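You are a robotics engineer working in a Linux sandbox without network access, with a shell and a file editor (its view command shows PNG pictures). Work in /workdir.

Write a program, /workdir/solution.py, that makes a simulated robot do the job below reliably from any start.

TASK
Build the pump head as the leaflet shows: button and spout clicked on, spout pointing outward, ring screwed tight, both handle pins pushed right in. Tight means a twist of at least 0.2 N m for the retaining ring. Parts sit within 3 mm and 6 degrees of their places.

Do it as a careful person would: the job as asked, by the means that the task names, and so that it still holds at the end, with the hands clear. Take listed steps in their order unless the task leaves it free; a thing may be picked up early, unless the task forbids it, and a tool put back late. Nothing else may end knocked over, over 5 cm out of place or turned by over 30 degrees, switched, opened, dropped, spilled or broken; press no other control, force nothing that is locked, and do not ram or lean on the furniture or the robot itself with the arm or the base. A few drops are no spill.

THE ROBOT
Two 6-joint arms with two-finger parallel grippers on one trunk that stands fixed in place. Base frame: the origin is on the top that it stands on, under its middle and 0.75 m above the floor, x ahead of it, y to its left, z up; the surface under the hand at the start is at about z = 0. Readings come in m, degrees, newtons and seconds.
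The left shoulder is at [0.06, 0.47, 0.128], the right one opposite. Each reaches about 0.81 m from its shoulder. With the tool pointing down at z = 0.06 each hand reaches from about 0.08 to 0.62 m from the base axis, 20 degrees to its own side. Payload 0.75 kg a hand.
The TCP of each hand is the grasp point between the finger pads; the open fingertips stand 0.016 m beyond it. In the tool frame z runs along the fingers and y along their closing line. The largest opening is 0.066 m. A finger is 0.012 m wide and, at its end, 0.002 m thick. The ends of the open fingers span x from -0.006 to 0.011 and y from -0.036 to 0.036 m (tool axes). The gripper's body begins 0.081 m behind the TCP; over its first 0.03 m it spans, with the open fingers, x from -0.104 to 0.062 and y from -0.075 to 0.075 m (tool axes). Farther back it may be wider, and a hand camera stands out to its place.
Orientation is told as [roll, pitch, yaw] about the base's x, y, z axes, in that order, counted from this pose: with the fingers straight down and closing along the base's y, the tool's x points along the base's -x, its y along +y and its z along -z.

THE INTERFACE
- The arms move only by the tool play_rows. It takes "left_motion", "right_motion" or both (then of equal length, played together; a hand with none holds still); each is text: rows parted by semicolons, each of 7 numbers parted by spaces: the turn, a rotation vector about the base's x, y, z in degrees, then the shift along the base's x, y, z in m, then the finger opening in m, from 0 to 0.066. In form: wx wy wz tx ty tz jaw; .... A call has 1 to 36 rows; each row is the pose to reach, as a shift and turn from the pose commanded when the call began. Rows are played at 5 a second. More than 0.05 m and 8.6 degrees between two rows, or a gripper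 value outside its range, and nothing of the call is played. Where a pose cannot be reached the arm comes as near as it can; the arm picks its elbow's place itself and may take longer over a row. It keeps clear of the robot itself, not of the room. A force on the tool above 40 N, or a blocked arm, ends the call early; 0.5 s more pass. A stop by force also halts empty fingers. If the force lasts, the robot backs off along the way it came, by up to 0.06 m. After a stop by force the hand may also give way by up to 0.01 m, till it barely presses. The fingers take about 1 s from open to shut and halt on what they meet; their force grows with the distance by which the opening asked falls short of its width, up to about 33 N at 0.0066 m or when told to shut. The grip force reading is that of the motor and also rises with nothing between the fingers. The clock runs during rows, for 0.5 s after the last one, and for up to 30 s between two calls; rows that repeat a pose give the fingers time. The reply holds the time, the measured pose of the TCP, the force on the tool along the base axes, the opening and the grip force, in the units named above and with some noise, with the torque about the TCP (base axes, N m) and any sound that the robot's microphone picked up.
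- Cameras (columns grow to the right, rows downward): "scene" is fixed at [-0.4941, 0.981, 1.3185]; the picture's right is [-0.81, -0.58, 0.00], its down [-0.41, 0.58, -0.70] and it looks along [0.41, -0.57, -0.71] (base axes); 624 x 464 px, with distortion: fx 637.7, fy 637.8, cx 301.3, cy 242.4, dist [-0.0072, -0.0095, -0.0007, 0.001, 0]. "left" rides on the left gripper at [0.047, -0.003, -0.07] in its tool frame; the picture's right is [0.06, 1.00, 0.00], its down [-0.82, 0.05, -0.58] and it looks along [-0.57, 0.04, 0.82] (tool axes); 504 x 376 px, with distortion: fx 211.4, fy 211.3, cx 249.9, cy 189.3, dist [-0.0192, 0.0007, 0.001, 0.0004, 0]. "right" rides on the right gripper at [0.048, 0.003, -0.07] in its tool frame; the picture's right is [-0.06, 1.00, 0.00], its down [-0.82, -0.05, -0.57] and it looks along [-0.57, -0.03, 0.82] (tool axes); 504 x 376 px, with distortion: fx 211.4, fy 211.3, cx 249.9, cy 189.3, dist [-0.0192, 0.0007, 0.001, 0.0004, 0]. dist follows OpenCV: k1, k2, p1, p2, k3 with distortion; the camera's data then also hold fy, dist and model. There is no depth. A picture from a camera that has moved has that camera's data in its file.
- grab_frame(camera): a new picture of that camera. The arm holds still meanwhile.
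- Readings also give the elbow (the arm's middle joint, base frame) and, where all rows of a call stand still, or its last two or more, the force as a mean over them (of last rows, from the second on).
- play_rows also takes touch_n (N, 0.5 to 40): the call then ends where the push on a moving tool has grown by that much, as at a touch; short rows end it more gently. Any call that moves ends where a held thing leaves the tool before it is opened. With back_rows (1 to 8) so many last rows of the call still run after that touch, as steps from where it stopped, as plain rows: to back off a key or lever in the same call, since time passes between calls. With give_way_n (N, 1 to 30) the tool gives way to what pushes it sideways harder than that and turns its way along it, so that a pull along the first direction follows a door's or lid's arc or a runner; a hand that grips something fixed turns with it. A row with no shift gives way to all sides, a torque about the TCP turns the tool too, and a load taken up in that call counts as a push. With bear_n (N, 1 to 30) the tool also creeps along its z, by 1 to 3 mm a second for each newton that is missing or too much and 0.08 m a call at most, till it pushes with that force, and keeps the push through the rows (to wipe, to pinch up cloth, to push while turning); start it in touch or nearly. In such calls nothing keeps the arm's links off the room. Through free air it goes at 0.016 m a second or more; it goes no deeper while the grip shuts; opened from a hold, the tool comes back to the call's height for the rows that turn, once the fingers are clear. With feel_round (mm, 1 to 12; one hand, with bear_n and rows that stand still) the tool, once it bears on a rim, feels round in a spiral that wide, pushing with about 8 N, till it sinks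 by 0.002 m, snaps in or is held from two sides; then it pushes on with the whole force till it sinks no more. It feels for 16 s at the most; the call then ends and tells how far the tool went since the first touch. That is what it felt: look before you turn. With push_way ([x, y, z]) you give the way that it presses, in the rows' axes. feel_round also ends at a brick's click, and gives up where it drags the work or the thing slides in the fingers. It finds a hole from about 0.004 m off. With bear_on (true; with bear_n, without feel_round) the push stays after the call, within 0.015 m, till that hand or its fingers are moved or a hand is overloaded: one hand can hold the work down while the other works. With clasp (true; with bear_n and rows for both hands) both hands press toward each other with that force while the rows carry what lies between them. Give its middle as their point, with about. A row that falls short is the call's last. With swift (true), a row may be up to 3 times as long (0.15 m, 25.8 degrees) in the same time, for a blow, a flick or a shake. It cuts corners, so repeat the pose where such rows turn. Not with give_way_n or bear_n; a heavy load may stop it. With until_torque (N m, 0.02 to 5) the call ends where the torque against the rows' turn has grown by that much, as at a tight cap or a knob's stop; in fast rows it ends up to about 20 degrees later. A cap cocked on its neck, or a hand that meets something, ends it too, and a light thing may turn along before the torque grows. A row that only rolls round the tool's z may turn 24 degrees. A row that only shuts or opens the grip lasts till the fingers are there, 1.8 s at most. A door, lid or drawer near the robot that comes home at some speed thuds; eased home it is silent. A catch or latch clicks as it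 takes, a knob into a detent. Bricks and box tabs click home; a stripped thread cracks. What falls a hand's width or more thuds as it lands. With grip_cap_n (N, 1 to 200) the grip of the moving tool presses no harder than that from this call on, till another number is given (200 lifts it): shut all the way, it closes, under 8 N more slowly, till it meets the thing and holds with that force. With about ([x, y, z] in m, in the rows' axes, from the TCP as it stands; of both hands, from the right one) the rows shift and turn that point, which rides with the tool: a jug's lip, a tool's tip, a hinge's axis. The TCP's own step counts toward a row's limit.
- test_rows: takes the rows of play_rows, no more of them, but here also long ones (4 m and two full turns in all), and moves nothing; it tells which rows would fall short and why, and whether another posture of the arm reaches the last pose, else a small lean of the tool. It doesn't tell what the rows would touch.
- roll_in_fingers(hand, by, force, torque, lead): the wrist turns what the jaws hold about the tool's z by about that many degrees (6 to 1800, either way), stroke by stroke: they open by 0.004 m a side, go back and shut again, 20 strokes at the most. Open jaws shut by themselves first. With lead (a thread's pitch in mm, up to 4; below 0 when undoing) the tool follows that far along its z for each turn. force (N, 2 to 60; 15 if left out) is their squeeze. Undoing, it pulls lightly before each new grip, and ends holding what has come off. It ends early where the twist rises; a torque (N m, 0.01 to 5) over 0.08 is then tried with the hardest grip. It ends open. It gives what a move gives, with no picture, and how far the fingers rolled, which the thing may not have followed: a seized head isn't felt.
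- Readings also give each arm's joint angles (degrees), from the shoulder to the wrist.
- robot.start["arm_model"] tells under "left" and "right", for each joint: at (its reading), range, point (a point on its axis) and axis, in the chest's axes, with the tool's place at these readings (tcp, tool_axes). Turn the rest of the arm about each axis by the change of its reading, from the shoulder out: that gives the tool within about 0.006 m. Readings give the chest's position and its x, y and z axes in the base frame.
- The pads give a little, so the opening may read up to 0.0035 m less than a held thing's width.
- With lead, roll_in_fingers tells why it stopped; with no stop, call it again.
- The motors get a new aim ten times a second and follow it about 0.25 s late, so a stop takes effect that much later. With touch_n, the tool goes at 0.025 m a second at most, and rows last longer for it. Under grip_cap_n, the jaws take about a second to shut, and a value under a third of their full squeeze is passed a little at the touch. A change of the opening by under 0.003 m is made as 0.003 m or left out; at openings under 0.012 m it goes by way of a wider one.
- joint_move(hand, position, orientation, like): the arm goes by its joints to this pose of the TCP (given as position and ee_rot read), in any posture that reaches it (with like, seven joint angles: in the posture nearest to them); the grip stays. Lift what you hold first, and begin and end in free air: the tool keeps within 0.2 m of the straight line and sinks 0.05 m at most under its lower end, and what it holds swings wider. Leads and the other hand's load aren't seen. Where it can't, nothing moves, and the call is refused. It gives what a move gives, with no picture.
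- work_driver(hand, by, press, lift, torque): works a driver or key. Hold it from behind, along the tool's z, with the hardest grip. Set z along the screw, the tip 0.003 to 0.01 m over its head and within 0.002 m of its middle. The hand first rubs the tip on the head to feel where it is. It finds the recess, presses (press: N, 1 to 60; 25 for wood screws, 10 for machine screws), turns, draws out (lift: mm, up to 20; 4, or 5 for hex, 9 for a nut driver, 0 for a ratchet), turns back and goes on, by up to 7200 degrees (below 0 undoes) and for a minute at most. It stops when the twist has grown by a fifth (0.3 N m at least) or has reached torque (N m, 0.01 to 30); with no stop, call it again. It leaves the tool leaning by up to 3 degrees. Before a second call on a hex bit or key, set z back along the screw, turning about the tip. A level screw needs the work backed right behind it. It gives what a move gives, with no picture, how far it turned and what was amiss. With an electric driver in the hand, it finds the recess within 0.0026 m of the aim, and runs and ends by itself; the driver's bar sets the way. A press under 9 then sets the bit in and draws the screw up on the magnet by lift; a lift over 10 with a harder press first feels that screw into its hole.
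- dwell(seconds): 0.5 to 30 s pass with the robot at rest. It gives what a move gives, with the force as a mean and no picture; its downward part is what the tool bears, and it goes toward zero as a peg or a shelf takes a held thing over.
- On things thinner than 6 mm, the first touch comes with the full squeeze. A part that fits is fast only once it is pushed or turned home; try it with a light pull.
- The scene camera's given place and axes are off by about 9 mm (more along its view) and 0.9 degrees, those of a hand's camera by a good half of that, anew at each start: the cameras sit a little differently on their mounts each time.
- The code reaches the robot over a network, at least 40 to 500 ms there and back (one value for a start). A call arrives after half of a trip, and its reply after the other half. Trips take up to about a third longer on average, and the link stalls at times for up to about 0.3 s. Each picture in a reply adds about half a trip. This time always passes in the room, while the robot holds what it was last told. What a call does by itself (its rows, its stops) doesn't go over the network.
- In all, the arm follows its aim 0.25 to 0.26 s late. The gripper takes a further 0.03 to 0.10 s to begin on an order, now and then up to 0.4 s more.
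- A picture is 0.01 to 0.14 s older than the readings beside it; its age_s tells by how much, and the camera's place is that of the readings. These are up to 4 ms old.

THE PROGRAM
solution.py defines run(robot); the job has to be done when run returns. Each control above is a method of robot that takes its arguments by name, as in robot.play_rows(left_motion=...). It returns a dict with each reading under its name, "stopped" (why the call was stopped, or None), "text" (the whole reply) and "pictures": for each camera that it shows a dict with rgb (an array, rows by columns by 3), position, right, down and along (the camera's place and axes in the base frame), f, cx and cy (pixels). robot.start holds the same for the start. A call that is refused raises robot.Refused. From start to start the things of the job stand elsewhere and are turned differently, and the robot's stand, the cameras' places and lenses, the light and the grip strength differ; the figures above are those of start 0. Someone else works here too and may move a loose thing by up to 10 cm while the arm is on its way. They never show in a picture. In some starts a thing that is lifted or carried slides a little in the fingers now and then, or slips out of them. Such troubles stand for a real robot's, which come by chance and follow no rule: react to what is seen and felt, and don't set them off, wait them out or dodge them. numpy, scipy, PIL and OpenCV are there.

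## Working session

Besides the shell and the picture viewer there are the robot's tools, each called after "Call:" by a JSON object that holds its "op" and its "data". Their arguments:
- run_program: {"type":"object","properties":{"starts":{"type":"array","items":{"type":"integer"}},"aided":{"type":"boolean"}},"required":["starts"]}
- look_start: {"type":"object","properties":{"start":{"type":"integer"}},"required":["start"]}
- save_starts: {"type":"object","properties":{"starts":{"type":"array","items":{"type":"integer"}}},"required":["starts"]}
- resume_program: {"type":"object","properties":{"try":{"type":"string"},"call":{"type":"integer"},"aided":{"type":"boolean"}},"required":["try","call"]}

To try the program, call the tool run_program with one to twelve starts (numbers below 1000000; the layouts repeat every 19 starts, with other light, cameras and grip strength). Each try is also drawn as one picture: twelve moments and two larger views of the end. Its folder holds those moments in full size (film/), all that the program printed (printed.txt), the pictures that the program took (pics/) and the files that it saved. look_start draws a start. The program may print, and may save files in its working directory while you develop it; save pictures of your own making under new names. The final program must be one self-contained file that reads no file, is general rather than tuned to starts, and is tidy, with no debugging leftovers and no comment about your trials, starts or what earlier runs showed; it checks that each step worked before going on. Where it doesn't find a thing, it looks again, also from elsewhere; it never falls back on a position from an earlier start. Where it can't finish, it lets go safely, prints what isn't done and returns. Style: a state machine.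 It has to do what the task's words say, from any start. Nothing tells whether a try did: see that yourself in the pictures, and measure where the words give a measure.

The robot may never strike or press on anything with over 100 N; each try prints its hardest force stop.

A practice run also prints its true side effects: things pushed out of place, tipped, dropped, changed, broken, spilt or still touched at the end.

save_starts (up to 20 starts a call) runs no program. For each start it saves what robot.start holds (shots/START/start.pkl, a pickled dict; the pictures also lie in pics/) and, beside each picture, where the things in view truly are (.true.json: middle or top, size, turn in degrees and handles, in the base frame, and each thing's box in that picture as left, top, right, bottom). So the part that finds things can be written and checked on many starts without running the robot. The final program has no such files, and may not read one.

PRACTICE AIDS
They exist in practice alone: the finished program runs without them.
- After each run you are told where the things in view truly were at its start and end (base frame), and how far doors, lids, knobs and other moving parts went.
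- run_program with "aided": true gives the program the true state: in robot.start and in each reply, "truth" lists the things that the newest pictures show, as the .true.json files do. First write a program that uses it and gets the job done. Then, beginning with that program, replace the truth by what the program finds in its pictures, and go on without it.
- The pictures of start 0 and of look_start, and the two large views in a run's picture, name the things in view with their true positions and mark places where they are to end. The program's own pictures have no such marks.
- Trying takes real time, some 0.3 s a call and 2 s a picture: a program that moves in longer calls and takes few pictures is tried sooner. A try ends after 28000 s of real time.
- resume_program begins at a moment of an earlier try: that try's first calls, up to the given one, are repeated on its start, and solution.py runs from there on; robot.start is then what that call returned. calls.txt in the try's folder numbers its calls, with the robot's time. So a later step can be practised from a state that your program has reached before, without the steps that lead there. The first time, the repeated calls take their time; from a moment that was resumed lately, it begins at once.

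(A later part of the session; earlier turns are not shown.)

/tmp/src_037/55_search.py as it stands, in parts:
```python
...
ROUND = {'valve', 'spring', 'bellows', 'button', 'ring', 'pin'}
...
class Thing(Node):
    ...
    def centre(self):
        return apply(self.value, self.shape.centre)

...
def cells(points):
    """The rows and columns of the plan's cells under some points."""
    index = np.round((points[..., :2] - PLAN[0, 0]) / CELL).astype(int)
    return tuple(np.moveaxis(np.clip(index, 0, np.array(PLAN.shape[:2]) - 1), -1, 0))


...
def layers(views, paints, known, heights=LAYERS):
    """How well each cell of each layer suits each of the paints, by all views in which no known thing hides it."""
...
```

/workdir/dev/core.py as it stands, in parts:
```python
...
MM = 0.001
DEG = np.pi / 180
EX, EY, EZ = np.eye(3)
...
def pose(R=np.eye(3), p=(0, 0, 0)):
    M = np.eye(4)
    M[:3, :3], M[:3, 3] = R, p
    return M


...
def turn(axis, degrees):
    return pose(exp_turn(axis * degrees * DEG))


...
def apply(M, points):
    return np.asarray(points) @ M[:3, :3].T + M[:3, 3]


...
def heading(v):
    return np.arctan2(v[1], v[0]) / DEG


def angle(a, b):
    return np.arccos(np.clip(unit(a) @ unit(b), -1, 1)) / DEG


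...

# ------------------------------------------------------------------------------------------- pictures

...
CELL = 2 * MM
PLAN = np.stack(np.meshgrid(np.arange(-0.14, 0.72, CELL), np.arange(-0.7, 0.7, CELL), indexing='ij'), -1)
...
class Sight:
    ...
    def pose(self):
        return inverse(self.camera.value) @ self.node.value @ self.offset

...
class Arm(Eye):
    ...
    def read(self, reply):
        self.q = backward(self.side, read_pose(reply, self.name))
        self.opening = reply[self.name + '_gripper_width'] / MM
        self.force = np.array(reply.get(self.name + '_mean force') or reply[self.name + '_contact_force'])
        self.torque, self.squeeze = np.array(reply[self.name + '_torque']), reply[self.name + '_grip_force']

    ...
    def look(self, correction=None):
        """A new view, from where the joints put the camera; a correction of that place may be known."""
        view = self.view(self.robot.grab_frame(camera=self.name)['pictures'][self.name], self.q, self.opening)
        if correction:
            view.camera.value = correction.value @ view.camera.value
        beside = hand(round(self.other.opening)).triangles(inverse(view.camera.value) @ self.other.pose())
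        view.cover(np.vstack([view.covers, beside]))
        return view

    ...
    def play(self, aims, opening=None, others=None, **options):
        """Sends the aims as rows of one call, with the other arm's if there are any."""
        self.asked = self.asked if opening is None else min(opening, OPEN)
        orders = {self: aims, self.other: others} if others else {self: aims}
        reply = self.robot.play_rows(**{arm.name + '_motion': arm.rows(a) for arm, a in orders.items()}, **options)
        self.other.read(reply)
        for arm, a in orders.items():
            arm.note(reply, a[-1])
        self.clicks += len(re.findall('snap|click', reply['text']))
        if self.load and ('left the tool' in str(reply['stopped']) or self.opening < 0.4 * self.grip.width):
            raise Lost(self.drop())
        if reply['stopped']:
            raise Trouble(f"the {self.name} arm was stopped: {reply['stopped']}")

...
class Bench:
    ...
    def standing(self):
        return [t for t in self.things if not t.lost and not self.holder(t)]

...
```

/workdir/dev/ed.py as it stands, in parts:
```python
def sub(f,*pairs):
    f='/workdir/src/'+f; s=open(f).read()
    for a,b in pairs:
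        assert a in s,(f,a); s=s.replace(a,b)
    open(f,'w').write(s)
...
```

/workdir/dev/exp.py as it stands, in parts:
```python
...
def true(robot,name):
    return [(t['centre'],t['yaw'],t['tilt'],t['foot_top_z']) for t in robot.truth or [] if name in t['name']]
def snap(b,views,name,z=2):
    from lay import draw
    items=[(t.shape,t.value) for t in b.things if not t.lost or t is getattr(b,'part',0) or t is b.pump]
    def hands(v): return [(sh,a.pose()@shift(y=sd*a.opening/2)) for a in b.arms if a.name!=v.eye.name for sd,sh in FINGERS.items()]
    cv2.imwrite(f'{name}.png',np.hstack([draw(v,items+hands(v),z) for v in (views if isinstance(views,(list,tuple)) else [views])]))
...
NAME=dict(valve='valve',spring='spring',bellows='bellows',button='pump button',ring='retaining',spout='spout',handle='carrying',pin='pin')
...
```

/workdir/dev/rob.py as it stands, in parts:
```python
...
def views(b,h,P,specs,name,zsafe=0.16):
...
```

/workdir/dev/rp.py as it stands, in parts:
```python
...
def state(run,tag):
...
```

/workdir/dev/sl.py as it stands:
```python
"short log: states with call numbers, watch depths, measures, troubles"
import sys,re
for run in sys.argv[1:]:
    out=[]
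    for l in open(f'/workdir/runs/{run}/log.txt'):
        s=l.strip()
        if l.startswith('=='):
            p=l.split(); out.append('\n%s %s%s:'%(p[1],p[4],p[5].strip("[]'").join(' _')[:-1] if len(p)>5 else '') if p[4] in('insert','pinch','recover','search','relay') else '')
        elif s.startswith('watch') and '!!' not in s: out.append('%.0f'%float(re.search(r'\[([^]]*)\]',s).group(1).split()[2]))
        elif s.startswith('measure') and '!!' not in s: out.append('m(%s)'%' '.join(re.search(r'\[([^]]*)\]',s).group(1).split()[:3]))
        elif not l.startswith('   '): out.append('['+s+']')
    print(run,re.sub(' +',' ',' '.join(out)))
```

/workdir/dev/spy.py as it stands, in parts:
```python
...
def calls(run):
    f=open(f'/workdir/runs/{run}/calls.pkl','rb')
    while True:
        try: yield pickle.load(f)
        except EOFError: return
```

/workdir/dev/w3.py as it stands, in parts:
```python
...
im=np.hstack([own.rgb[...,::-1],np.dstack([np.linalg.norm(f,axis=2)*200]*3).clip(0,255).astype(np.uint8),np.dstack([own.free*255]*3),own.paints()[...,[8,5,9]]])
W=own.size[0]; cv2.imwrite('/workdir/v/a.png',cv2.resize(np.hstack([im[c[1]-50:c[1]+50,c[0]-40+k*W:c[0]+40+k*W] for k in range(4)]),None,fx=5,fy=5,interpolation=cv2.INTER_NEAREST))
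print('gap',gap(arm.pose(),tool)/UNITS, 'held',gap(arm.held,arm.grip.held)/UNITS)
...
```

Call:
{"op": "run_program", "data": {"starts": [19,20,21,22,23,25,26,27,29,36], "aided": true}}

```text
start 19: the program ran to its end; ended at 2068 s after 957 calls; force stops 0; side effects: none; picture: runs/037_start19/film.png
truly, at the start (base frame, m): pump housing middle [0.306, 0.055, 0.027], turned 120.0 degrees; air valve middle [0.263, 0.2, 0.025], turned -98.0 degrees; pump spring middle [0.101, -0.021, 0.017], turned 37.0 degrees; pump bellows middle [0.163, -0.34, 0.023], turned 129.0 degrees; carrying handle middle [0.314, -0.136, 0.008], turned 21.0 degrees; handle pin middle [0.316, 0.246, 0.016], turned 93.0 degrees; handle pin middle [0.316, 0.171, 0.016], turned 93.0 degrees; pump button middle [0.065, -0.188, 0.009], turned 158.0 degrees; retaining ring middle [0.267, -0.351, 0.01], turned 32.0 degrees; pouring spout middle [0.282, 0.349, 0.012], turned 70.0 degrees; leaflet middle [0.558, 0.028, 0.133], turned -95.0 degrees
truly, at the end (base frame, m): pump housing middle [0.269, 0.0, 0.027], turned 151.0 degrees; carrying handle middle [0.253, -0.055, 0.026], turned 164.0 degrees; handle pin middle [0.316, 0.246, 0.016], turned 93.0 degrees; handle pin middle [0.316, 0.171, 0.016], turned 93.0 degrees; pump button middle [0.269, 0.0, 0.067], turned 127.0 degrees; retaining ring middle [0.269, 0.0, 0.056], turned 63.0 degrees; pouring spout middle [0.309, 0.074, 0.037], turned 152.0 degrees; bezel ring middle [0.319, 0.59, 0.006], turned -90.0 degrees; push button middle [0.224, 0.636, 0.008], turned -90.0 degrees; bezel ring middle [0.319, 0.675, 0.006], turned -90.0 degrees
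insert: the handle is not where it was
search: the handle is nowhere to be seen
search: the handle is nowhere to be seen
search: the handle is nowhere to be seen
search: the handle is nowhere to be seen
search: the handle is nowhere to be seen
search: the handle is nowhere to be seen
search: the handle is nowhere to be seen
search: the handle is nowhere to be seen
Not done: the handle is not fitted; the pin is not fitted; the pin is not fitted; the pins are not pushed right in

start 20: the program ran to its end; ended at 1199 s after 694 calls; force stops 0; side effects: none; picture: runs/037_start20/film.png
truly, at the start (base frame, m): pump housing middle [0.363, 0.033, 0.027], turned 8.0 degrees; air valve middle [0.46, 0.136, 0.017], turned 148.0 degrees; pump spring middle [0.472, 0.187, 0.017], turned -45.0 degrees; pump bellows middle [0.179, -0.298, 0.023], turned -104.0 degrees; carrying handle middle [0.375, -0.138, 0.008], turned 86.0 degrees; handle pin middle [0.366, 0.296, 0.016], turned 93.0 degrees; handle pin middle [0.366, 0.221, 0.016], turned 93.0 degrees; pump button middle [0.155, -0.181, 0.009], turned -115.0 degrees; retaining ring middle [0.258, -0.139, 0.01], turned -103.0 degrees; pouring spout middle [0.291, 0.333, 0.015], turned -24.0 degrees; leaflet middle [0.624, 0.007, 0.133], turned -93.0 degrees
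truly, at the end (base frame, m): pump housing middle [0.244, -0.002, 0.027], turned 90.0 degrees; carrying handle middle [0.211, -0.002, 0.036], turned 90.0 degrees; handle pin middle [0.244, 0.046, 0.035], turned -175.0 degrees; handle pin middle [0.244, -0.05, 0.035], turned 94.0 degrees; pump button middle [0.244, -0.002, 0.067], turned -178.0 degrees; retaining ring middle [0.244, -0.002, 0.056], turned -36.0 degrees; pouring spout middle [0.329, -0.003, 0.037], turned 90.0 degrees; bezel ring middle [0.369, 0.64, 0.006], turned -90.0 degrees; push button middle [0.274, 0.686, 0.008], turned -90.0 degrees; bezel ring middle [0.369, 0.725, 0.006], turned -90.0 degrees
The pump head is built.

start 21: the program ran to its end; ended at 1217 s after 701 calls; force stops 0; side effects: none; picture: runs/037_start21/film.png
truly, at the start (base frame, m): pump housing middle [0.272, 0.025, 0.027], turned 107.0 degrees; air valve middle [0.453, -0.009, 0.017], turned 157.0 degrees; pump spring middle [0.405, -0.001, 0.017], turned -123.0 degrees; pump bellows middle [0.451, -0.103, 0.023], turned -85.0 degrees; carrying handle middle [0.326, -0.176, 0.008], turned -87.0 degrees; handle pin middle [0.366, 0.246, 0.016], turned 93.0 degrees; handle pin middle [0.366, 0.171, 0.016], turned 93.0 degrees; pump button middle [0.125, -0.08, 0.009], turned 162.0 degrees; retaining ring middle [0.301, -0.355, 0.01], turned 133.0 degrees; pouring spout middle [0.316, 0.365, 0.007], turned -5.0 degrees; leaflet middle [0.611, 0.04, 0.133], turned -90.0 degrees
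truly, at the end (base frame, m): pump housing middle [0.249, -0.007, 0.027], turned 88.0 degrees; carrying handle middle [0.215, -0.005, 0.036], turned 88.0 degrees; handle pin middle [0.25, 0.042, 0.035], turned -87.0 degrees; handle pin middle [0.247, -0.054, 0.035], turned 93.0 degrees; pump button middle [0.248, -0.007, 0.067], turned 15.0 degrees; retaining ring middle [0.248, -0.007, 0.056], turned 119.0 degrees; pouring spout middle [0.333, -0.01, 0.037], turned 87.0 degrees; bezel ring middle [0.369, 0.59, 0.006], turned -90.0 degrees
The pump head is built.

start 22: the program ran to its end; ended at 1150 s after 638 calls; force stops 0; side effects: none; picture: runs/037_start22/film.png
truly, at the start (base frame, m): pump housing middle [0.169, 0.063, 0.027], turned 122.0 degrees; air valve middle [0.341, 0.024, 0.017], turned -144.0 degrees; pump spring middle [0.37, 0.257, 0.017], turned -140.0 degrees; pump bellows middle [0.254, -0.103, 0.023], turned 100.0 degrees; carrying handle middle [0.379, -0.249, 0.008], turned -139.0 degrees; handle pin middle [0.266, 0.296, 0.016], turned 93.0 degrees; handle pin middle [0.266, 0.221, 0.016], turned 93.0 degrees; pump button middle [0.091, -0.08, 0.009], turned -75.0 degrees; retaining ring middle [0.122, -0.277, 0.01], turned 13.0 degrees; pouring spout middle [0.223, 0.348, 0.024], turned -101.0 degrees; leaflet middle [0.527, 0.06, 0.133], turned -89.0 degrees
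truly, at the end (base frame, m): pump housing middle [0.251, 0.002, 0.027], turned 90.0 degrees; carrying handle middle [0.217, 0.002, 0.036], turned 90.0 degrees; handle pin middle [0.25, 0.05, 0.035], turned -175.0 degrees; handle pin middle [0.25, -0.045, 0.035], turned 96.0 degrees; pump button middle [0.251, 0.002, 0.067], turned -145.0 degrees; retaining ring middle [0.25, 0.002, 0.056], turned 30.0 degrees; pouring spout middle [0.335, 0.003, 0.037], turned 91.0 degrees
The pump head is built.

start 23: the program ran to its end; ended at 1389 s after 634 calls; force stops 0; side effects: none; picture: runs/037_start23/film.png
truly, at the start (base frame, m): pump housing middle [0.251, 0.019, 0.027], turned -162.0 degrees; air valve middle [0.448, 0.151, 0.017], turned 93.0 degrees; pump spring middle [0.443, 0.255, 0.017], turned -100.0 degrees; pump bellows middle [0.189, -0.279, 0.023], turned 105.0 degrees; carrying handle middle [0.376, -0.186, 0.008], turned 180.0 degrees; handle pin middle [0.366, 0.246, 0.016], turned 93.0 degrees; handle pin middle [0.366, 0.171, 0.016], turned 93.0 degrees; pump button middle [0.148, -0.152, 0.009], turned 45.0 degrees; retaining ring middle [0.289, -0.298, 0.01], turned 61.0 degrees; pouring spout middle [0.224, 0.321, 0.007], turned 3.0 degrees; leaflet middle [0.607, -0.027, 0.133], turned -93.0 degrees
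truly, at the end (base frame, m): pump housing middle [0.243, 0.021, 0.027], turned 91.0 degrees; carrying handle middle [0.21, 0.021, 0.036], turned 91.0 degrees; handle pin middle [0.242, 0.069, 0.035], turned -83.0 degrees; handle pin middle [0.243, -0.027, 0.035], turned 95.0 degrees; pump button middle [0.242, 0.021, 0.067], turned 178.0 degrees; retaining ring middle [0.243, 0.021, 0.056], turned 176.0 degrees; pouring spout middle [0.328, 0.022, 0.037], turned 91.0 degrees; bezel ring middle [0.369, 0.59, 0.006], turned -90.0 degrees; push button middle [0.274, 0.636, 0.008], turned -90.0 degrees; bezel ring middle [0.369, 0.675, 0.006], turned -90.0 degrees
The pump head is built.

start 25: the program ran to its end; ended at 1184 s after 698 calls; force stops 0; side effects: none; picture: runs/037_start25/film.png
truly, at the start (base frame, m): pump housing middle [0.376, 0.036, 0.027], turned -5.0 degrees; air valve middle [0.111, 0.112, 0.017], turned -156.0 degrees; pump spring middle [0.3, 0.281, 0.025], turned 97.0 degrees; pump bellows middle [0.164, 0.023, 0.023], turned 50.0 degrees; carrying handle middle [0.376, -0.203, 0.008], turned -15.0 degrees; handle pin middle [0.366, 0.246, 0.016], turned 93.0 degrees; handle pin middle [0.366, 0.171, 0.016], turned 93.0 degrees; pump button middle [0.129, -0.142, 0.009], turned -94.0 degrees; retaining ring middle [0.452, -0.372, 0.01], turned -126.0 degrees; pouring spout middle [0.302, 0.347, 0.012], turned 119.0 degrees; leaflet middle [0.605, 0.008, 0.133], turned -93.0 degrees
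truly, at the end (base frame, m): pump housing middle [0.252, -0.003, 0.027], turned 89.0 degrees; carrying handle middle [0.219, -0.002, 0.036], turned 89.0 degrees; handle pin middle [0.251, -0.05, 0.035], turned 100.0 degrees; handle pin middle [0.252, 0.046, 0.035], turned -87.0 degrees; pump button middle [0.252, -0.002, 0.067], turned -139.0 degrees; retaining ring middle [0.252, -0.003, 0.056], turned -31.0 degrees; pouring spout middle [0.337, -0.004, 0.037], turned 89.0 degrees
The pump head is built.

start 26: the program ran to its end; ended at 1231 s after 723 calls; force stops 0; side effects: none; picture: runs/037_start26/film.png
truly, at the start (base frame, m): pump housing middle [0.102, -0.154, 0.027], turned 111.0 degrees; air valve middle [0.377, -0.177, 0.017], turned 158.0 degrees; pump spring middle [0.152, 0.081, 0.017], turned -98.0 degrees; pump bellows middle [0.308, -0.487, 0.023], turned -149.0 degrees; carrying handle middle [0.421, -0.294, 0.008], turned 85.0 degrees; handle pin middle [0.366, 0.046, 0.016], turned 93.0 degrees; handle pin middle [0.366, -0.029, 0.016], turned 93.0 degrees; pump button middle [0.303, -0.314, 0.009], turned 144.0 degrees; retaining ring middle [0.216, -0.47, 0.01], turned 77.0 degrees; pouring spout middle [0.328, 0.144, 0.012], turned 39.0 degrees; bezel ring middle [0.369, 0.475, 0.006], turned -90.0 degrees; bezel ring middle [0.369, 0.39, 0.006], turned -90.0 degrees; leaflet middle [0.623, 0.75, 0.133], turned -90.0 degrees
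truly, at the end (base frame, m): pump housing middle [0.314, -0.137, 0.027], turned -61.0 degrees; carrying handle middle [0.343, -0.12, 0.036], turned -61.0 degrees; handle pin middle [0.337, -0.178, 0.035], turned 124.0 degrees; handle pin middle [0.291, -0.094, 0.035], turned -56.0 degrees; pump button middle [0.315, -0.137, 0.067], turned -136.0 degrees; retaining ring middle [0.314, -0.137, 0.056], turned 84.0 degrees; pouring spout middle [0.24, -0.178, 0.037], turned -61.0 degrees
The pump head is built.

start 27: the program ran to its end; ended at 1428 s after 732 calls; force stops 0; side effects: none; picture: runs/037_start27/film.png
truly, at the start (base frame, m): pump housing middle [0.174, -0.013, 0.027], turned -75.0 degrees; air valve middle [0.321, -0.116, 0.017], turned -165.0 degrees; pump spring middle [0.267, 0.091, 0.017], turned -73.0 degrees; pump bellows middle [0.353, 0.015, 0.023], turned -76.0 degrees; carrying handle middle [0.363, -0.314, 0.008], turned 34.0 degrees; handle pin middle [0.266, 0.246, 0.016], turned 93.0 degrees; handle pin middle [0.266, 0.171, 0.016], turned 93.0 degrees; pump button middle [0.25, -0.154, 0.009], turned 173.0 degrees; retaining ring middle [0.209, -0.311, 0.01], turned 26.0 degrees; pouring spout middle [0.182, 0.279, 0.015], turned 151.0 degrees; leaflet middle [0.521, 0.03, 0.133], turned -92.0 degrees
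truly, at the end (base frame, m): pump housing middle [0.248, 0.002, 0.027], turned 90.0 degrees; carrying handle middle [0.215, 0.003, 0.036], turned 90.0 degrees; handle pin middle [0.248, 0.05, 0.035], turned -86.0 degrees; handle pin middle [0.248, -0.045, 0.035], turned 97.0 degrees; pump button middle [0.248, 0.003, 0.067], turned 40.0 degrees; retaining ring middle [0.248, 0.002, 0.056], turned -19.0 degrees; pouring spout middle [0.333, 0.002, 0.037], turned 89.0 degrees; bezel ring middle [0.269, 0.59, 0.006], turned -90.0 degrees; push button middle [0.174, 0.636, 0.008], turned -90.0 degrees; bezel ring middle [0.269, 0.675, 0.006], turned -90.0 degrees
arrange: the housing is not where it was
pinch: a pin still stands out by 2 mm
The pump head is built.

start 29: the program ran to its end; ended at 1113 s after 629 calls; force stops 0; side effects: none; picture: runs/037_start29/film.png
truly, at the start (base frame, m): pump housing middle [0.188, 0.054, 0.027], turned -115.0 degrees; air valve middle [0.386, 0.086, 0.017], turned -131.0 degrees; pump spring middle [0.315, 0.077, 0.017], turned 114.0 degrees; pump bellows middle [0.354, -0.077, 0.023], turned 27.0 degrees; carrying handle middle [0.446, -0.249, 0.008], turned -111.0 degrees; handle pin middle [0.316, 0.296, 0.016], turned 93.0 degrees; handle pin middle [0.316, 0.221, 0.016], turned 93.0 degrees; pump button middle [0.183, -0.138, 0.009], turned 160.0 degrees; retaining ring middle [0.262, -0.362, 0.01], turned 68.0 degrees; pouring spout middle [0.246, 0.35, 0.028], turned -90.0 degrees; leaflet middle [0.557, 0.164, 0.133], turned -84.0 degrees
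truly, at the end (base frame, m): pump housing middle [0.248, 0.002, 0.027], turned 90.0 degrees; carrying handle middle [0.215, 0.002, 0.036], turned 91.0 degrees; handle pin middle [0.247, 0.05, 0.035], turned -175.0 degrees; handle pin middle [0.248, -0.045, 0.035], turned 94.0 degrees; pump button middle [0.248, 0.002, 0.067], turned 71.0 degrees; retaining ring middle [0.248, 0.002, 0.056], turned 50.0 degrees; pouring spout middle [0.333, 0.003, 0.037], turned 91.0 degrees; bezel ring middle [0.319, 0.64, 0.006], turned -90.0 degrees; push button middle [0.224, 0.686, 0.008], turned -90.0 degrees; bezel ring middle [0.319, 0.725, 0.006], turned -90.0 degrees; leaflet middle [0.557, 0.164, 0.133], turned -84.0 degrees
The pump head is built.

start 36: the program ran to its end; ended at 1224 s after 699 calls; force stops 0; side effects: none; picture: runs/037_start36/film.png
truly, at the start (base frame, m): pump housing middle [0.201, 0.095, 0.027], turned -134.0 degrees; air valve middle [0.446, 0.103, 0.017], turned 148.0 degrees; pump spring middle [0.392, 0.028, 0.017], turned 45.0 degrees; pump bellows middle [0.112, -0.174, 0.023], turned 4.0 degrees; carrying handle middle [0.377, -0.129, 0.008], turned -172.0 degrees; handle pin middle [0.316, 0.296, 0.016], turned 93.0 degrees; handle pin middle [0.316, 0.221, 0.016], turned 93.0 degrees; pump button middle [0.218, -0.093, 0.009], turned 32.0 degrees; retaining ring middle [0.199, -0.203, 0.01], turned -26.0 degrees; pouring spout middle [0.238, 0.342, 0.015], turned -32.0 degrees; leaflet middle [0.576, 0.043, 0.133], turned -88.0 degrees
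truly, at the end (base frame, m): pump housing middle [0.249, 0.005, 0.027], turned 91.0 degrees; carrying handle middle [0.215, 0.005, 0.036], turned 91.0 degrees; handle pin middle [0.249, -0.043, 0.035], turned 88.0 degrees; handle pin middle [0.248, 0.053, 0.035], turned -84.0 degrees; pump button middle [0.248, 0.005, 0.067], turned -96.0 degrees; retaining ring middle [0.248, 0.005, 0.056], turned -33.0 degrees; pouring spout middle [0.333, 0.005, 0.037], turned 89.0 degrees
The pump head is built.
```

```bash
cd /workdir; python3 dev/sl.py 037_start19 | tail -20 | cut -c1-200 | head -8; grep -n "handle" runs/037_start19/log.txt | cut -c1-190 | head -14; ls runs/037_start19 | grep png | tr '\n' ' '
```

```text
182 insert button: 31 15 10 12 10 1 m(0.7 -0.2 0.6) 
237 insert ring: 41 18 13 13 0 m(-0.1 -0.4 -0.9) 
396 insert spout: 74 19 13 14 13 14 6 m(-0.7 -0.1 0.8) 
499 insert handle: [insert: the handle is not where it was] 
501 recover handle: 
503 search handle: [search: the handle is nowhere to be seen] 
561 recover handle: 
563 search handle: [search: the handle is nowhere to be seen] 
4:    locate handle lost False sc 0.59 at [ 318. -138.    7.] z [-0.01  0.    1.  ] true (314 -136 8 y21 t0)
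138:== 462 t None arrange ['handle']
143:== 485 t None fetch ['handle']
144:    fit handle sc [0.71] paint 0.86 at [ 314. -140.    8.] yaw -69 true (314 -136 8 y21 t0)
145:    fit handle sc [0.74 0.39] paint 0.85 at [ 314. -141.    8.] yaw -69 true (314 -136 8 y21 t0)
146:    take right handle w 11.3 z [ 0.01  0.   -1.  ] held [-0.1  0.1  0.5  0.1 -0.2  0.1]
147:== 499 t None fetch ['handle']
148:== 499 t None insert ['handle']
149:insert: the handle is not where it was
150:== 501 t 1031.3 recover ['handle']
151:== 503 t 1033.4 search ['handle']
152:    locate handle lost True sc 0.18 at [237. -40. 111.] z [-0. -0.  1.] true (253 -55 26 y164 t27)
153:    locate handle lost True sc 0.25 at [237. -40. 111.] z [-0. -0.  1.] true (253 -55 26 y164 t27)
154:search: the handle is nowhere to be seen
film.png m0083_valve.png m0123_spring.png m0169_bellows.png m0223_button.png m0267_ring.png m0462_spout.png 
```

```bash
cd /workdir/dev; cat > pic.py <<'E'
"montage of the pictures of a run's calls: RUN lo hi [cols]"
from exp import *
run,lo,hi=sys.argv[1],int(sys.argv[2]),int(sys.argv[3]); cols=int(sys.argv[4]) if len(sys.argv)>4 else 3; ims=[]
for n,name,k,r in calls(run):
    if lo<=n<=hi and name=='grab_frame':
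        im=r['pictures'][k['camera']]['rgb'][...,::-1].copy(); cv2.putText(im,f"{n} {k['camera']}",(4,14),0,0.5,(0,255,255)); ims.append(im)
    if n>hi: break
ims=ims[:12]
while len(ims)%cols: ims.append(ims[0]*0)
cv2.imwrite('/workdir/v/a.png',np.vstack([np.hstack(ims[i:i+cols]) for i in range(0,len(ims),cols)]))
E
python3 pic.py 037_start19 503 516
```

```text
(no output)
```

View /workdir/v/a.png

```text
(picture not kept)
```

```bash
cd /workdir; sed -n 63,160p src/55_search.py
```

```text
    return tuple(np.moveaxis(np.clip(index, 0, np.array(PLAN.shape[:2]) - 1), -1, 0))


def disc(radius):
    return cv2.getStructuringElement(cv2.MORPH_ELLIPSE, (2 * int(radius / CELL) + 1,) * 2)


def footprint(thing):
    """1 in the plan's cells under a thing, else 0."""
    outline = cv2.convexHull(np.stack(cells(apply(thing.value, thing.shape.corners))[::-1], 1).astype(np.int32))
    return cv2.fillConvexPoly(np.zeros(PLAN.shape[:2], np.uint8), outline, 1)


def layers(views, paints, known, heights=LAYERS):
    """How well each cell of each layer suits each of the paints, by all views in which no known thing hides it."""
    total = np.zeros((len(heights),) + PLAN.shape[:2] + (len(paints) + 1,), np.float32)
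    for view in views:
        C = inverse(view.camera.value)
        hiding = [t.shape.triangles(C @ t.value)[(t.shape.paint == PAINTS.index('white')) | (t.kind != 'tray')]
                  for t in known]
        weight = view.beside(np.vstack([view.covers] + hiding)) * ramp(view.steepness(), 0.45, 1) ** 2
        image = np.dstack([view.paints()[..., paints] * weight[..., None], 255 * weight])
        for layer, height in zip(total, heights):
            layer += view.plan(image, height)
    return (total[..., :-1] + 3) / (total[..., -1:] + 10)


def open_ground(views, known):
    """1 in the cells that are not under the robot, the leaflet or anything else large and unknown."""
    blocked = (layers(views, [PAINTS.index('green')], [], [0])[0, ..., 0] < 0.5).astype(np.uint8)
    for thing in known:
        blocked &= 1 - footprint(thing)
    blocked = cv2.morphologyEx(blocked, cv2.MORPH_OPEN, np.ones((61, 61), np.uint8))
    for x, y, radius in ROBOT:
        blocked[np.hypot(*(PLAN - [x, y]).T).T < radius] = 1
    return 1 - blocked


def guesses(kind, views, known, allowed):
    """For each way to lie, the poses at which a part's paints best fill its shape and end at its outline."""
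    shape = SHAPES[kind]
    paints, paint = np.unique(shape.paint[shape.dot_face], return_inverse=True)
    volume = layers(views, paints, known)
    steps = np.array(volume.strides) // volume.itemsize
    likely = (volume[..., np.bincount(paint).argmax()] > 0.35).any(0).astype(np.uint8)
    places = cv2.dilate(likely, disc(0.04 if kind in ('handle', 'ring', 'spout') else 0.01)) & allowed
    stride = 4 if kind == 'tray' else 2 if shape.radius > 0.02 else 1
    rows, columns = np.array(np.nonzero(places[::stride, ::stride])) * stride
    raised = sum((footprint(t)[rows, columns] for t in known if t.kind == 'tray'), 0 * rows)
    spots = np.c_[PLAN[rows, columns], raised * 8 * MM]
    flat = np.c_[raised, rows, columns] @ steps[:3]
    for rest in RESTS[kind] if len(rows) else []:
        spins, poses, scores = 1 if kind in ROUND and abs(rest[2, 2]) > 0.99 else 24, [], []
        for yaw in np.arange(spins) * 360 / spins:
            M = turn(EZ, yaw) @ rest
            M[:3, 3] = -apply(M, shape.centre) * [1, 1, 0] - apply(M, shape.corners)[:, 2].min() * EZ
            inner = apply(M, shape.dots)
            halo = inner + 9 * MM * unit(shape.normals[shape.dot_face] @ M[:3, :3].T * [1, 1, 0])
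            clear = shape.few[cKDTree(inner[:, :2]).query(halo[shape.few, :2])[0] > 7 * MM]
            filled = []
            for points, k in ((inner, shape.few), (halo, clear)):
                layer = np.abs(points[k, 2:] - LAYERS[:-1]).argmin(1)
                offsets = np.c_[layer, np.round(points[k, :2] / CELL).astype(int), paint[k]] @ steps
                filled.append(volume.take(flat[:, None] + offsets, mode='clip').mean(1))
            poses.append(M)
            scores.append(filled[0] - 0.8 * filled[1])
        scores, yaws = np.array(scores), np.arange(spins) * 360 / spins
        for _ in range(6 if spins == 1 or shape.radius > 0.04 else 14):
            i, j = np.unravel_index(scores.argmax(), scores.shape)
            yield scores[i, j], pose(p=spots[j]) @ poses[i]
            alike = abs((yaws - yaws[i] + 180) % 360 - 180) < 25
            scores[np.ix_(alike, np.linalg.norm(spots - spots[j], axis=1) < 0.6 * shape.radius)] = -1


def find(sought, views, known, allowed, hints=()):
    """The likeliest place of a thing, tried against the pictures' edges; None if there is none."""
    kind = sought.kind
    free = allowed * np.prod([1 - footprint(t) for t in known if t.kind not in ('tray', 'handle')], 0, np.uint8)
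    trials = [(0.2 * filling - 0.08 * (kind != 'spout' and abs(M[2, 2] - RESTS[kind][0][2, 2]) > 0.3), M)
              for filling, M in guesses(kind, views, known, free)]
    trials += [(0.15, tray.value @ M) for tray in known if tray.kind == 'tray' for M in CRADLES.get(kind, [])]
    trials += [(0.05, M) for M in hints]
    tried, fitted, twins = [], [], [t.centre() for t in known if t.kind == kind]
    for liking, M in trials:
        thing = Thing(kind, M, sought.shape)
        sights = sights_of(thing, views, known)
        if sights and not thing.among(twins):
            shifts = grid((6, 1.5), (6, 1.5), (3 * (kind in ('pin', 'spout')), 3)) * MM
            tried.append((slide(sights, [M], shifts) + liking, liking, sights))
    for _, liking, sights in sorted(tried, key=lambda t: -t[0])[:6]:
        thing = sights[0].node
        tilt, low = angle(thing.value[:3, 2], EZ), thing.lowest() * (thing.lowest() > 14 * MM)
        adjust(sights, [thing.resting()], (5, 3, 2))
        thing.score = mean_score(sights) - 0.15 * thing.among(sought.mirages)
        risen, tipped = abs(thing.lowest() - low - 5 * MM) / MM, abs(angle(thing.value[:3, 2], EZ) - tilt)
        fitted.append((thing.score + liking - 0.3 * ramp(risen, 6.5, 12) - 0.3 * ramp(tipped, 12, 22), thing))
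    return max(fitted, key=first)[1] if fitted else None
```

```bash
cd /workdir/dev; cat > dr.py <<'E'
"all drops in the runs: call, tool place, pump place, where the thing came to lie"
from exp import *
import glob
for d in sorted(glob.glob('/workdir/runs/03[3-9]_start*')+glob.glob('/workdir/runs/0[4-9]?_start*')):
    run=d.split('/')[-1]
    if not os.path.exists(d+'/calls.txt') or len(sys.argv)>1 and run[:3] not in sys.argv[1:]: continue
    hits=[l for l in open(d+'/calls.txt') if 'left the tool' in l]
    if not os.path.exists(d+'/log.txt'): continue
    L=open(d+'/log.txt').read().split('\n')
    for i,l in enumerate(L):
        if re.match(r'\w+: the \w+ is not where it was',l):
            kind=l.split()[2]; nxt=next((x for x in L[i:i+6] if 'locate '+kind in x),'')
            prev=L[i-1].strip()[:28]
            print(run,l.split()[0],kind,'|',prev,'|',re.sub(' +',' ',nxt)[8+len(kind):130])
E
python3 dr.py 034 035 037 | awk '{k=$1 $3; if(c[k]++<2) print}' | cut -c1-200
```

```text
034_start0 check: pin | measure !! the pin is not wh |  lost False sc 0.68 at [327. 53. 6.] z [ 0.08 1. -0.04] true (322 57 7 y174 t90)
034_start0 insert: housing | fit !! the housing is not wh |  lost False sc 0.44 at [251. 0. 37.] z [-0.01 -0. 1. ] true (268 1 27 y-119 t0)
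034_start0 insert: housing | watch !! the housing is not  |  lost False sc 0.45 at [250. -2. 38.] z [-0.01 0. 1. ] true (267 0 27 y-119 t0)
034_start0 pinch: pin | measure !! the pin is not wh | 
034_start1 fetch: pin | take !! the pin is not where |  lost False sc 0.58 at [369. 269. 17.] z [ 0.03 -1. -0.03] true (366 266 15 y-20 t90) (366 221 16 y93 t91)
034_start1 insert: housing | fit !! the housing is not wh |  lost False sc 0.48 at [284. -17. 38.] z [-0.01 0. 1. ] true (258 -21 27 y115 t0)
034_start10 insert: pin | watch [ 0.28 -0.86 21.49 -0. |  lost False sc 0.74 at [227. 40. 9.] z [-0.8 -0.6 -0. ] true (227 40 7 y126 t90) (316 221 16 y93 t91)
034_start2 fetch: spout | take !! the spout is not whe |  lost False sc 0.60 at [145. 275. 8.] z [-0.57 0.82 -0.02] true (145 272 7 y-147 t90)
034_start2 check: pin | measure !! the pin is not wh |  lost False sc 0.66 at [310. 62. 8.] z [ 0.49 0.87 -0. ] true (237 -55 34 y61 t95) (309 58 7 y149 t90)
034_start2 insert: housing | fit !! the housing is not wh |  lost False sc 0.43 at [248. 1. 38.] z [-0. 0.01 1. ] true (266 -4 27 y-121 t0)
034_start3 insert: housing | watch !! the housing is not  |  lost False sc 0.39 at [270. -10. 38.] z [-0.01 0. 1. ] true (251 -8 27 y89 t0)
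034_start3 insert: housing | watch !! the housing is not  |  lost False sc 0.45 at [268. -42. 38.] z [-0. 0. 1.] true (250 -39 27 y86 t0)
034_start4 insert: housing | watch !! the housing is not  |  lost False sc 0.42 at [179. 54. 28.] z [0. 0.01 1. ] true (173 54 27 y-165 t0)
034_start4 insert: housing | fit !! the housing is not wh |  lost False sc 0.43 at [254. -17. 39.] z [ 0. -0. 1.] true (266 -6 27 y-61 t0)
034_start4 check: pin | measure !! the pin is not wh |  lost False sc 0.30 at [297. -2. 6.] z [-0.68 0.74 0.02] true (273 8 34 y-104 t96) (240 -105 34 y76 t95)
034_start4 fetch: pin | take !! the pin is not where | 
034_start5 relay: bellows | take !! the bellows is not w |  lost False sc 0.64 at [ 21. -113. 22.] z [0. 0. 1.] true (22 -113 23 y-177 t0)
034_start5 insert: housing | watch !! the housing is not  | 
034_start5 recover: pin | == 593 t None recover ['pin' | 
034_start5 fetch: pin | take !! the pin is not where |  lost False sc 0.61 at [319. 29. 33.] z [-0.56 0.83 0. ] true (321 27 34 y-139 t96) (366 221 16 y93 t91)
034_start5 insert: housing | watch !! the housing is not  |  lost False sc 0.29 at [393. -10. 37.] z [-0. 0. 1.] true (386 -30 27 y150 t0)
034_start6 insert: spring | == 119 t 249.8 insert ['spri |  lost False sc 0.35 at [325. 241. 26.] z [-0. 0. 1.] true (330 238 25 y97 t0)
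034_start7 pinch: pin | measure !! the pin is not wh | 
034_start7 pinch: housing | measure !! the housing is no |  lost False sc 0.44 at [ 298. -129. 39.] z [0.01 0. 1. ] true (285 -131 27 y98 t0)
035_start13 insert: housing | watch !! the housing is not  |  lost False sc 0.42 at [220. -82. 39.] z [-0. 0. 1.] true (202 -99 27 y151 t0)
035_start13 pinch: pin | measure !! the pin is not wh |  lost False sc 0.51 at [313. -26. 31.] z [-0.08 0.99 -0.07] true (305 -27 31 y-91 t106) (302 -140 35 y87 t93)
035_start17 pinch: pin | measure !! the pin is not wh |  lost False sc 0.65 at [256. 63. 34.] z [-0.02 1. 0.01] true (253 70 34 y-169 t96) (257 -48 34 y94 t95)
035_start17 check: pin | measure !! the pin is not wh |  lost False sc 0.66 at [255. 74. 7.] z [ 0.75 -0.66 0.02] true (252 80 7 y-132 t90) (248 -70 34 y89 t95)
035_start5 fetch: spring | take !! the spring is not wh |  lost False sc 0.60 at [460. 185. 17.] z [ 0. -0. 1.] true (466 181 17 y-13 t0)
037_start19 insert: handle | == 499 t None insert ['handl |  lost True sc 0.18 at [237. -40. 111.] z [-0. -0. 1.] true (253 -55 26 y164 t27)
037_start27 arrange: housing | take !! the housing is not w |  lost False sc 0.40 at [ 98. -75. 28.] z [-0. 0. 1.] true (96 -74 27 y-75 t0)
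```

```bash
cd /workdir/dev; export OMP_NUM_THREADS=1 OPENBLAS_NUM_THREADS=1; grep -n "few\|dots" ../src/20_mesh.py; PYTHONPATH=. python3 - <<'E'
from ed import *
sub('55_search.py',('''def find(sought''','''def relief(known):
    """The height of the known things over each of the plan's cells."""
    heights, dots = np.zeros(PLAN.shape[:2], np.float32), np.vstack([t.dots() for t in known])
    np.maximum.at(heights, cells(dots), dots[:, 2])
    return cv2.morphologyEx(heights, cv2.MORPH_CLOSE, np.ones((3, 3)))


def perches(sought, views, known, most=120):
    """Poses at any tilt, near where a part was lost, in which it best fills what the views show of its paints."""
    shape, heights, reach = sought.shape, (np.arange(-20, 45) + 0.5) * 2 * CELL, 30
    paints, paint = np.unique(shape.paint[shape.dot_face], return_inverse=True)
    rows, columns = (np.clip(c + 2 * np.arange(-50, 51), 0, n - 1) for c, n in zip(cells(sought.centre()), PLAN.shape))
    volume = np.zeros((len(heights), len(rows), len(columns), len(paints)), np.float32)
    for k in np.flatnonzero((heights > 0) & (heights < 0.1)):
        volume[k] = sum(layers(views, paints, hiding, heights[k:k + 1])[0][rows][:, columns] for hiding in (known, []))
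    volume[heights[:, None, None] < cv2.erode(relief(known), np.ones((5, 5)))[rows][:, columns]] = -1
    volume, found = np.moveaxis(volume, -1, 0).copy(), []
    for k, spin in itertools.product(range(180), [0] if sought.kind in ROUND else range(0, 360, 15)):
        M = turn(EZ, 137.5 * k) @ turn(EY, np.arccos(1 - k / 90) / DEG) @ turn(EZ, spin) @ pose(p=-shape.centre)
        if M[2, 2] > {'handle': 0.5, 'spring': 0}.get(sought.kind, -1):          # these two are alike both ways up
            steps = np.round(apply(M, shape.dots[shape.few[::2]]) / (2 * CELL)).astype(int) + 20
            filling = sum(volume[p, z:z + 21, x:x + 2 * reach + 1, y:y + 2 * reach + 1]
                          for p, (x, y, z) in zip(paint[shape.few[::2]], steps))
            z, x, y = np.unravel_index(filling.argmax(), filling.shape)
            found.append((-filling.max(), pose(p=[*PLAN[rows[x + 20], columns[y + 20]], heights[z + 20]]) @ M))
    return [M for _, M in sorted(found, key=first)[:most]]


def find(sought'''))
E
cd ..; python3 build.py; cd dev; cat > pe.py <<'E'
"search for a dropped part in the first three views of a search state"
from rp import *
def views_of(run,tag,count=3):
    job,it=state(run,tag); views=[]
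    for n,a in it:
        views.append(a.look())
        if len(views)==count: break
    return job,views
if __name__=='__main__':
    run,tag=sys.argv[1:3]; job,views=views_of(run,tag); t=job.part; t0=time.time()
    H=perches(t,views,job.standing()); print('time',time.time()-t0,true(job.robot,NAME[t.kind]))
    for M in H[:6]: print((apply(M,t.shape.centre)/MM).round(),round(angle(M[:3,2],EZ)),round(heading(M[:3,0]))+90)
    f=find(t,views,job.standing(),job.ground*0,H); print(f.score,f.centre()/MM,angle(f.value[:3,2],EZ),heading(f.value[:3,0])+90,time.time()-t0)
    t.value=f.value; snap(job,views,'/workdir/v/a',1)
E
python3 pe.py 037_start19 503_search
```

```text
78:        self.few = np.linspace(0, n - 1, 140).astype(int)
81:        self.dots = np.einsum('ij,ijk->ik', weights, self.corners[self.faces[self.dot_face]])
time 2.2143211364746094 [([0.253, -0.055, 0.026], 164.0, 27, [0.0, 0.052])]
[254. -60.  26.] 23 169
[250. -56.  26.] 23 153
[258. -56.  30.] 12 170
[254. -60.  34.] 34 155
[254. -56.  26.] 12 154
[254. -64.  30.] 34 172
0.5979565338337032 [254.54 -57.33  26.75] 26.57478318004768 163.53338165622844 3.002903938293457
```

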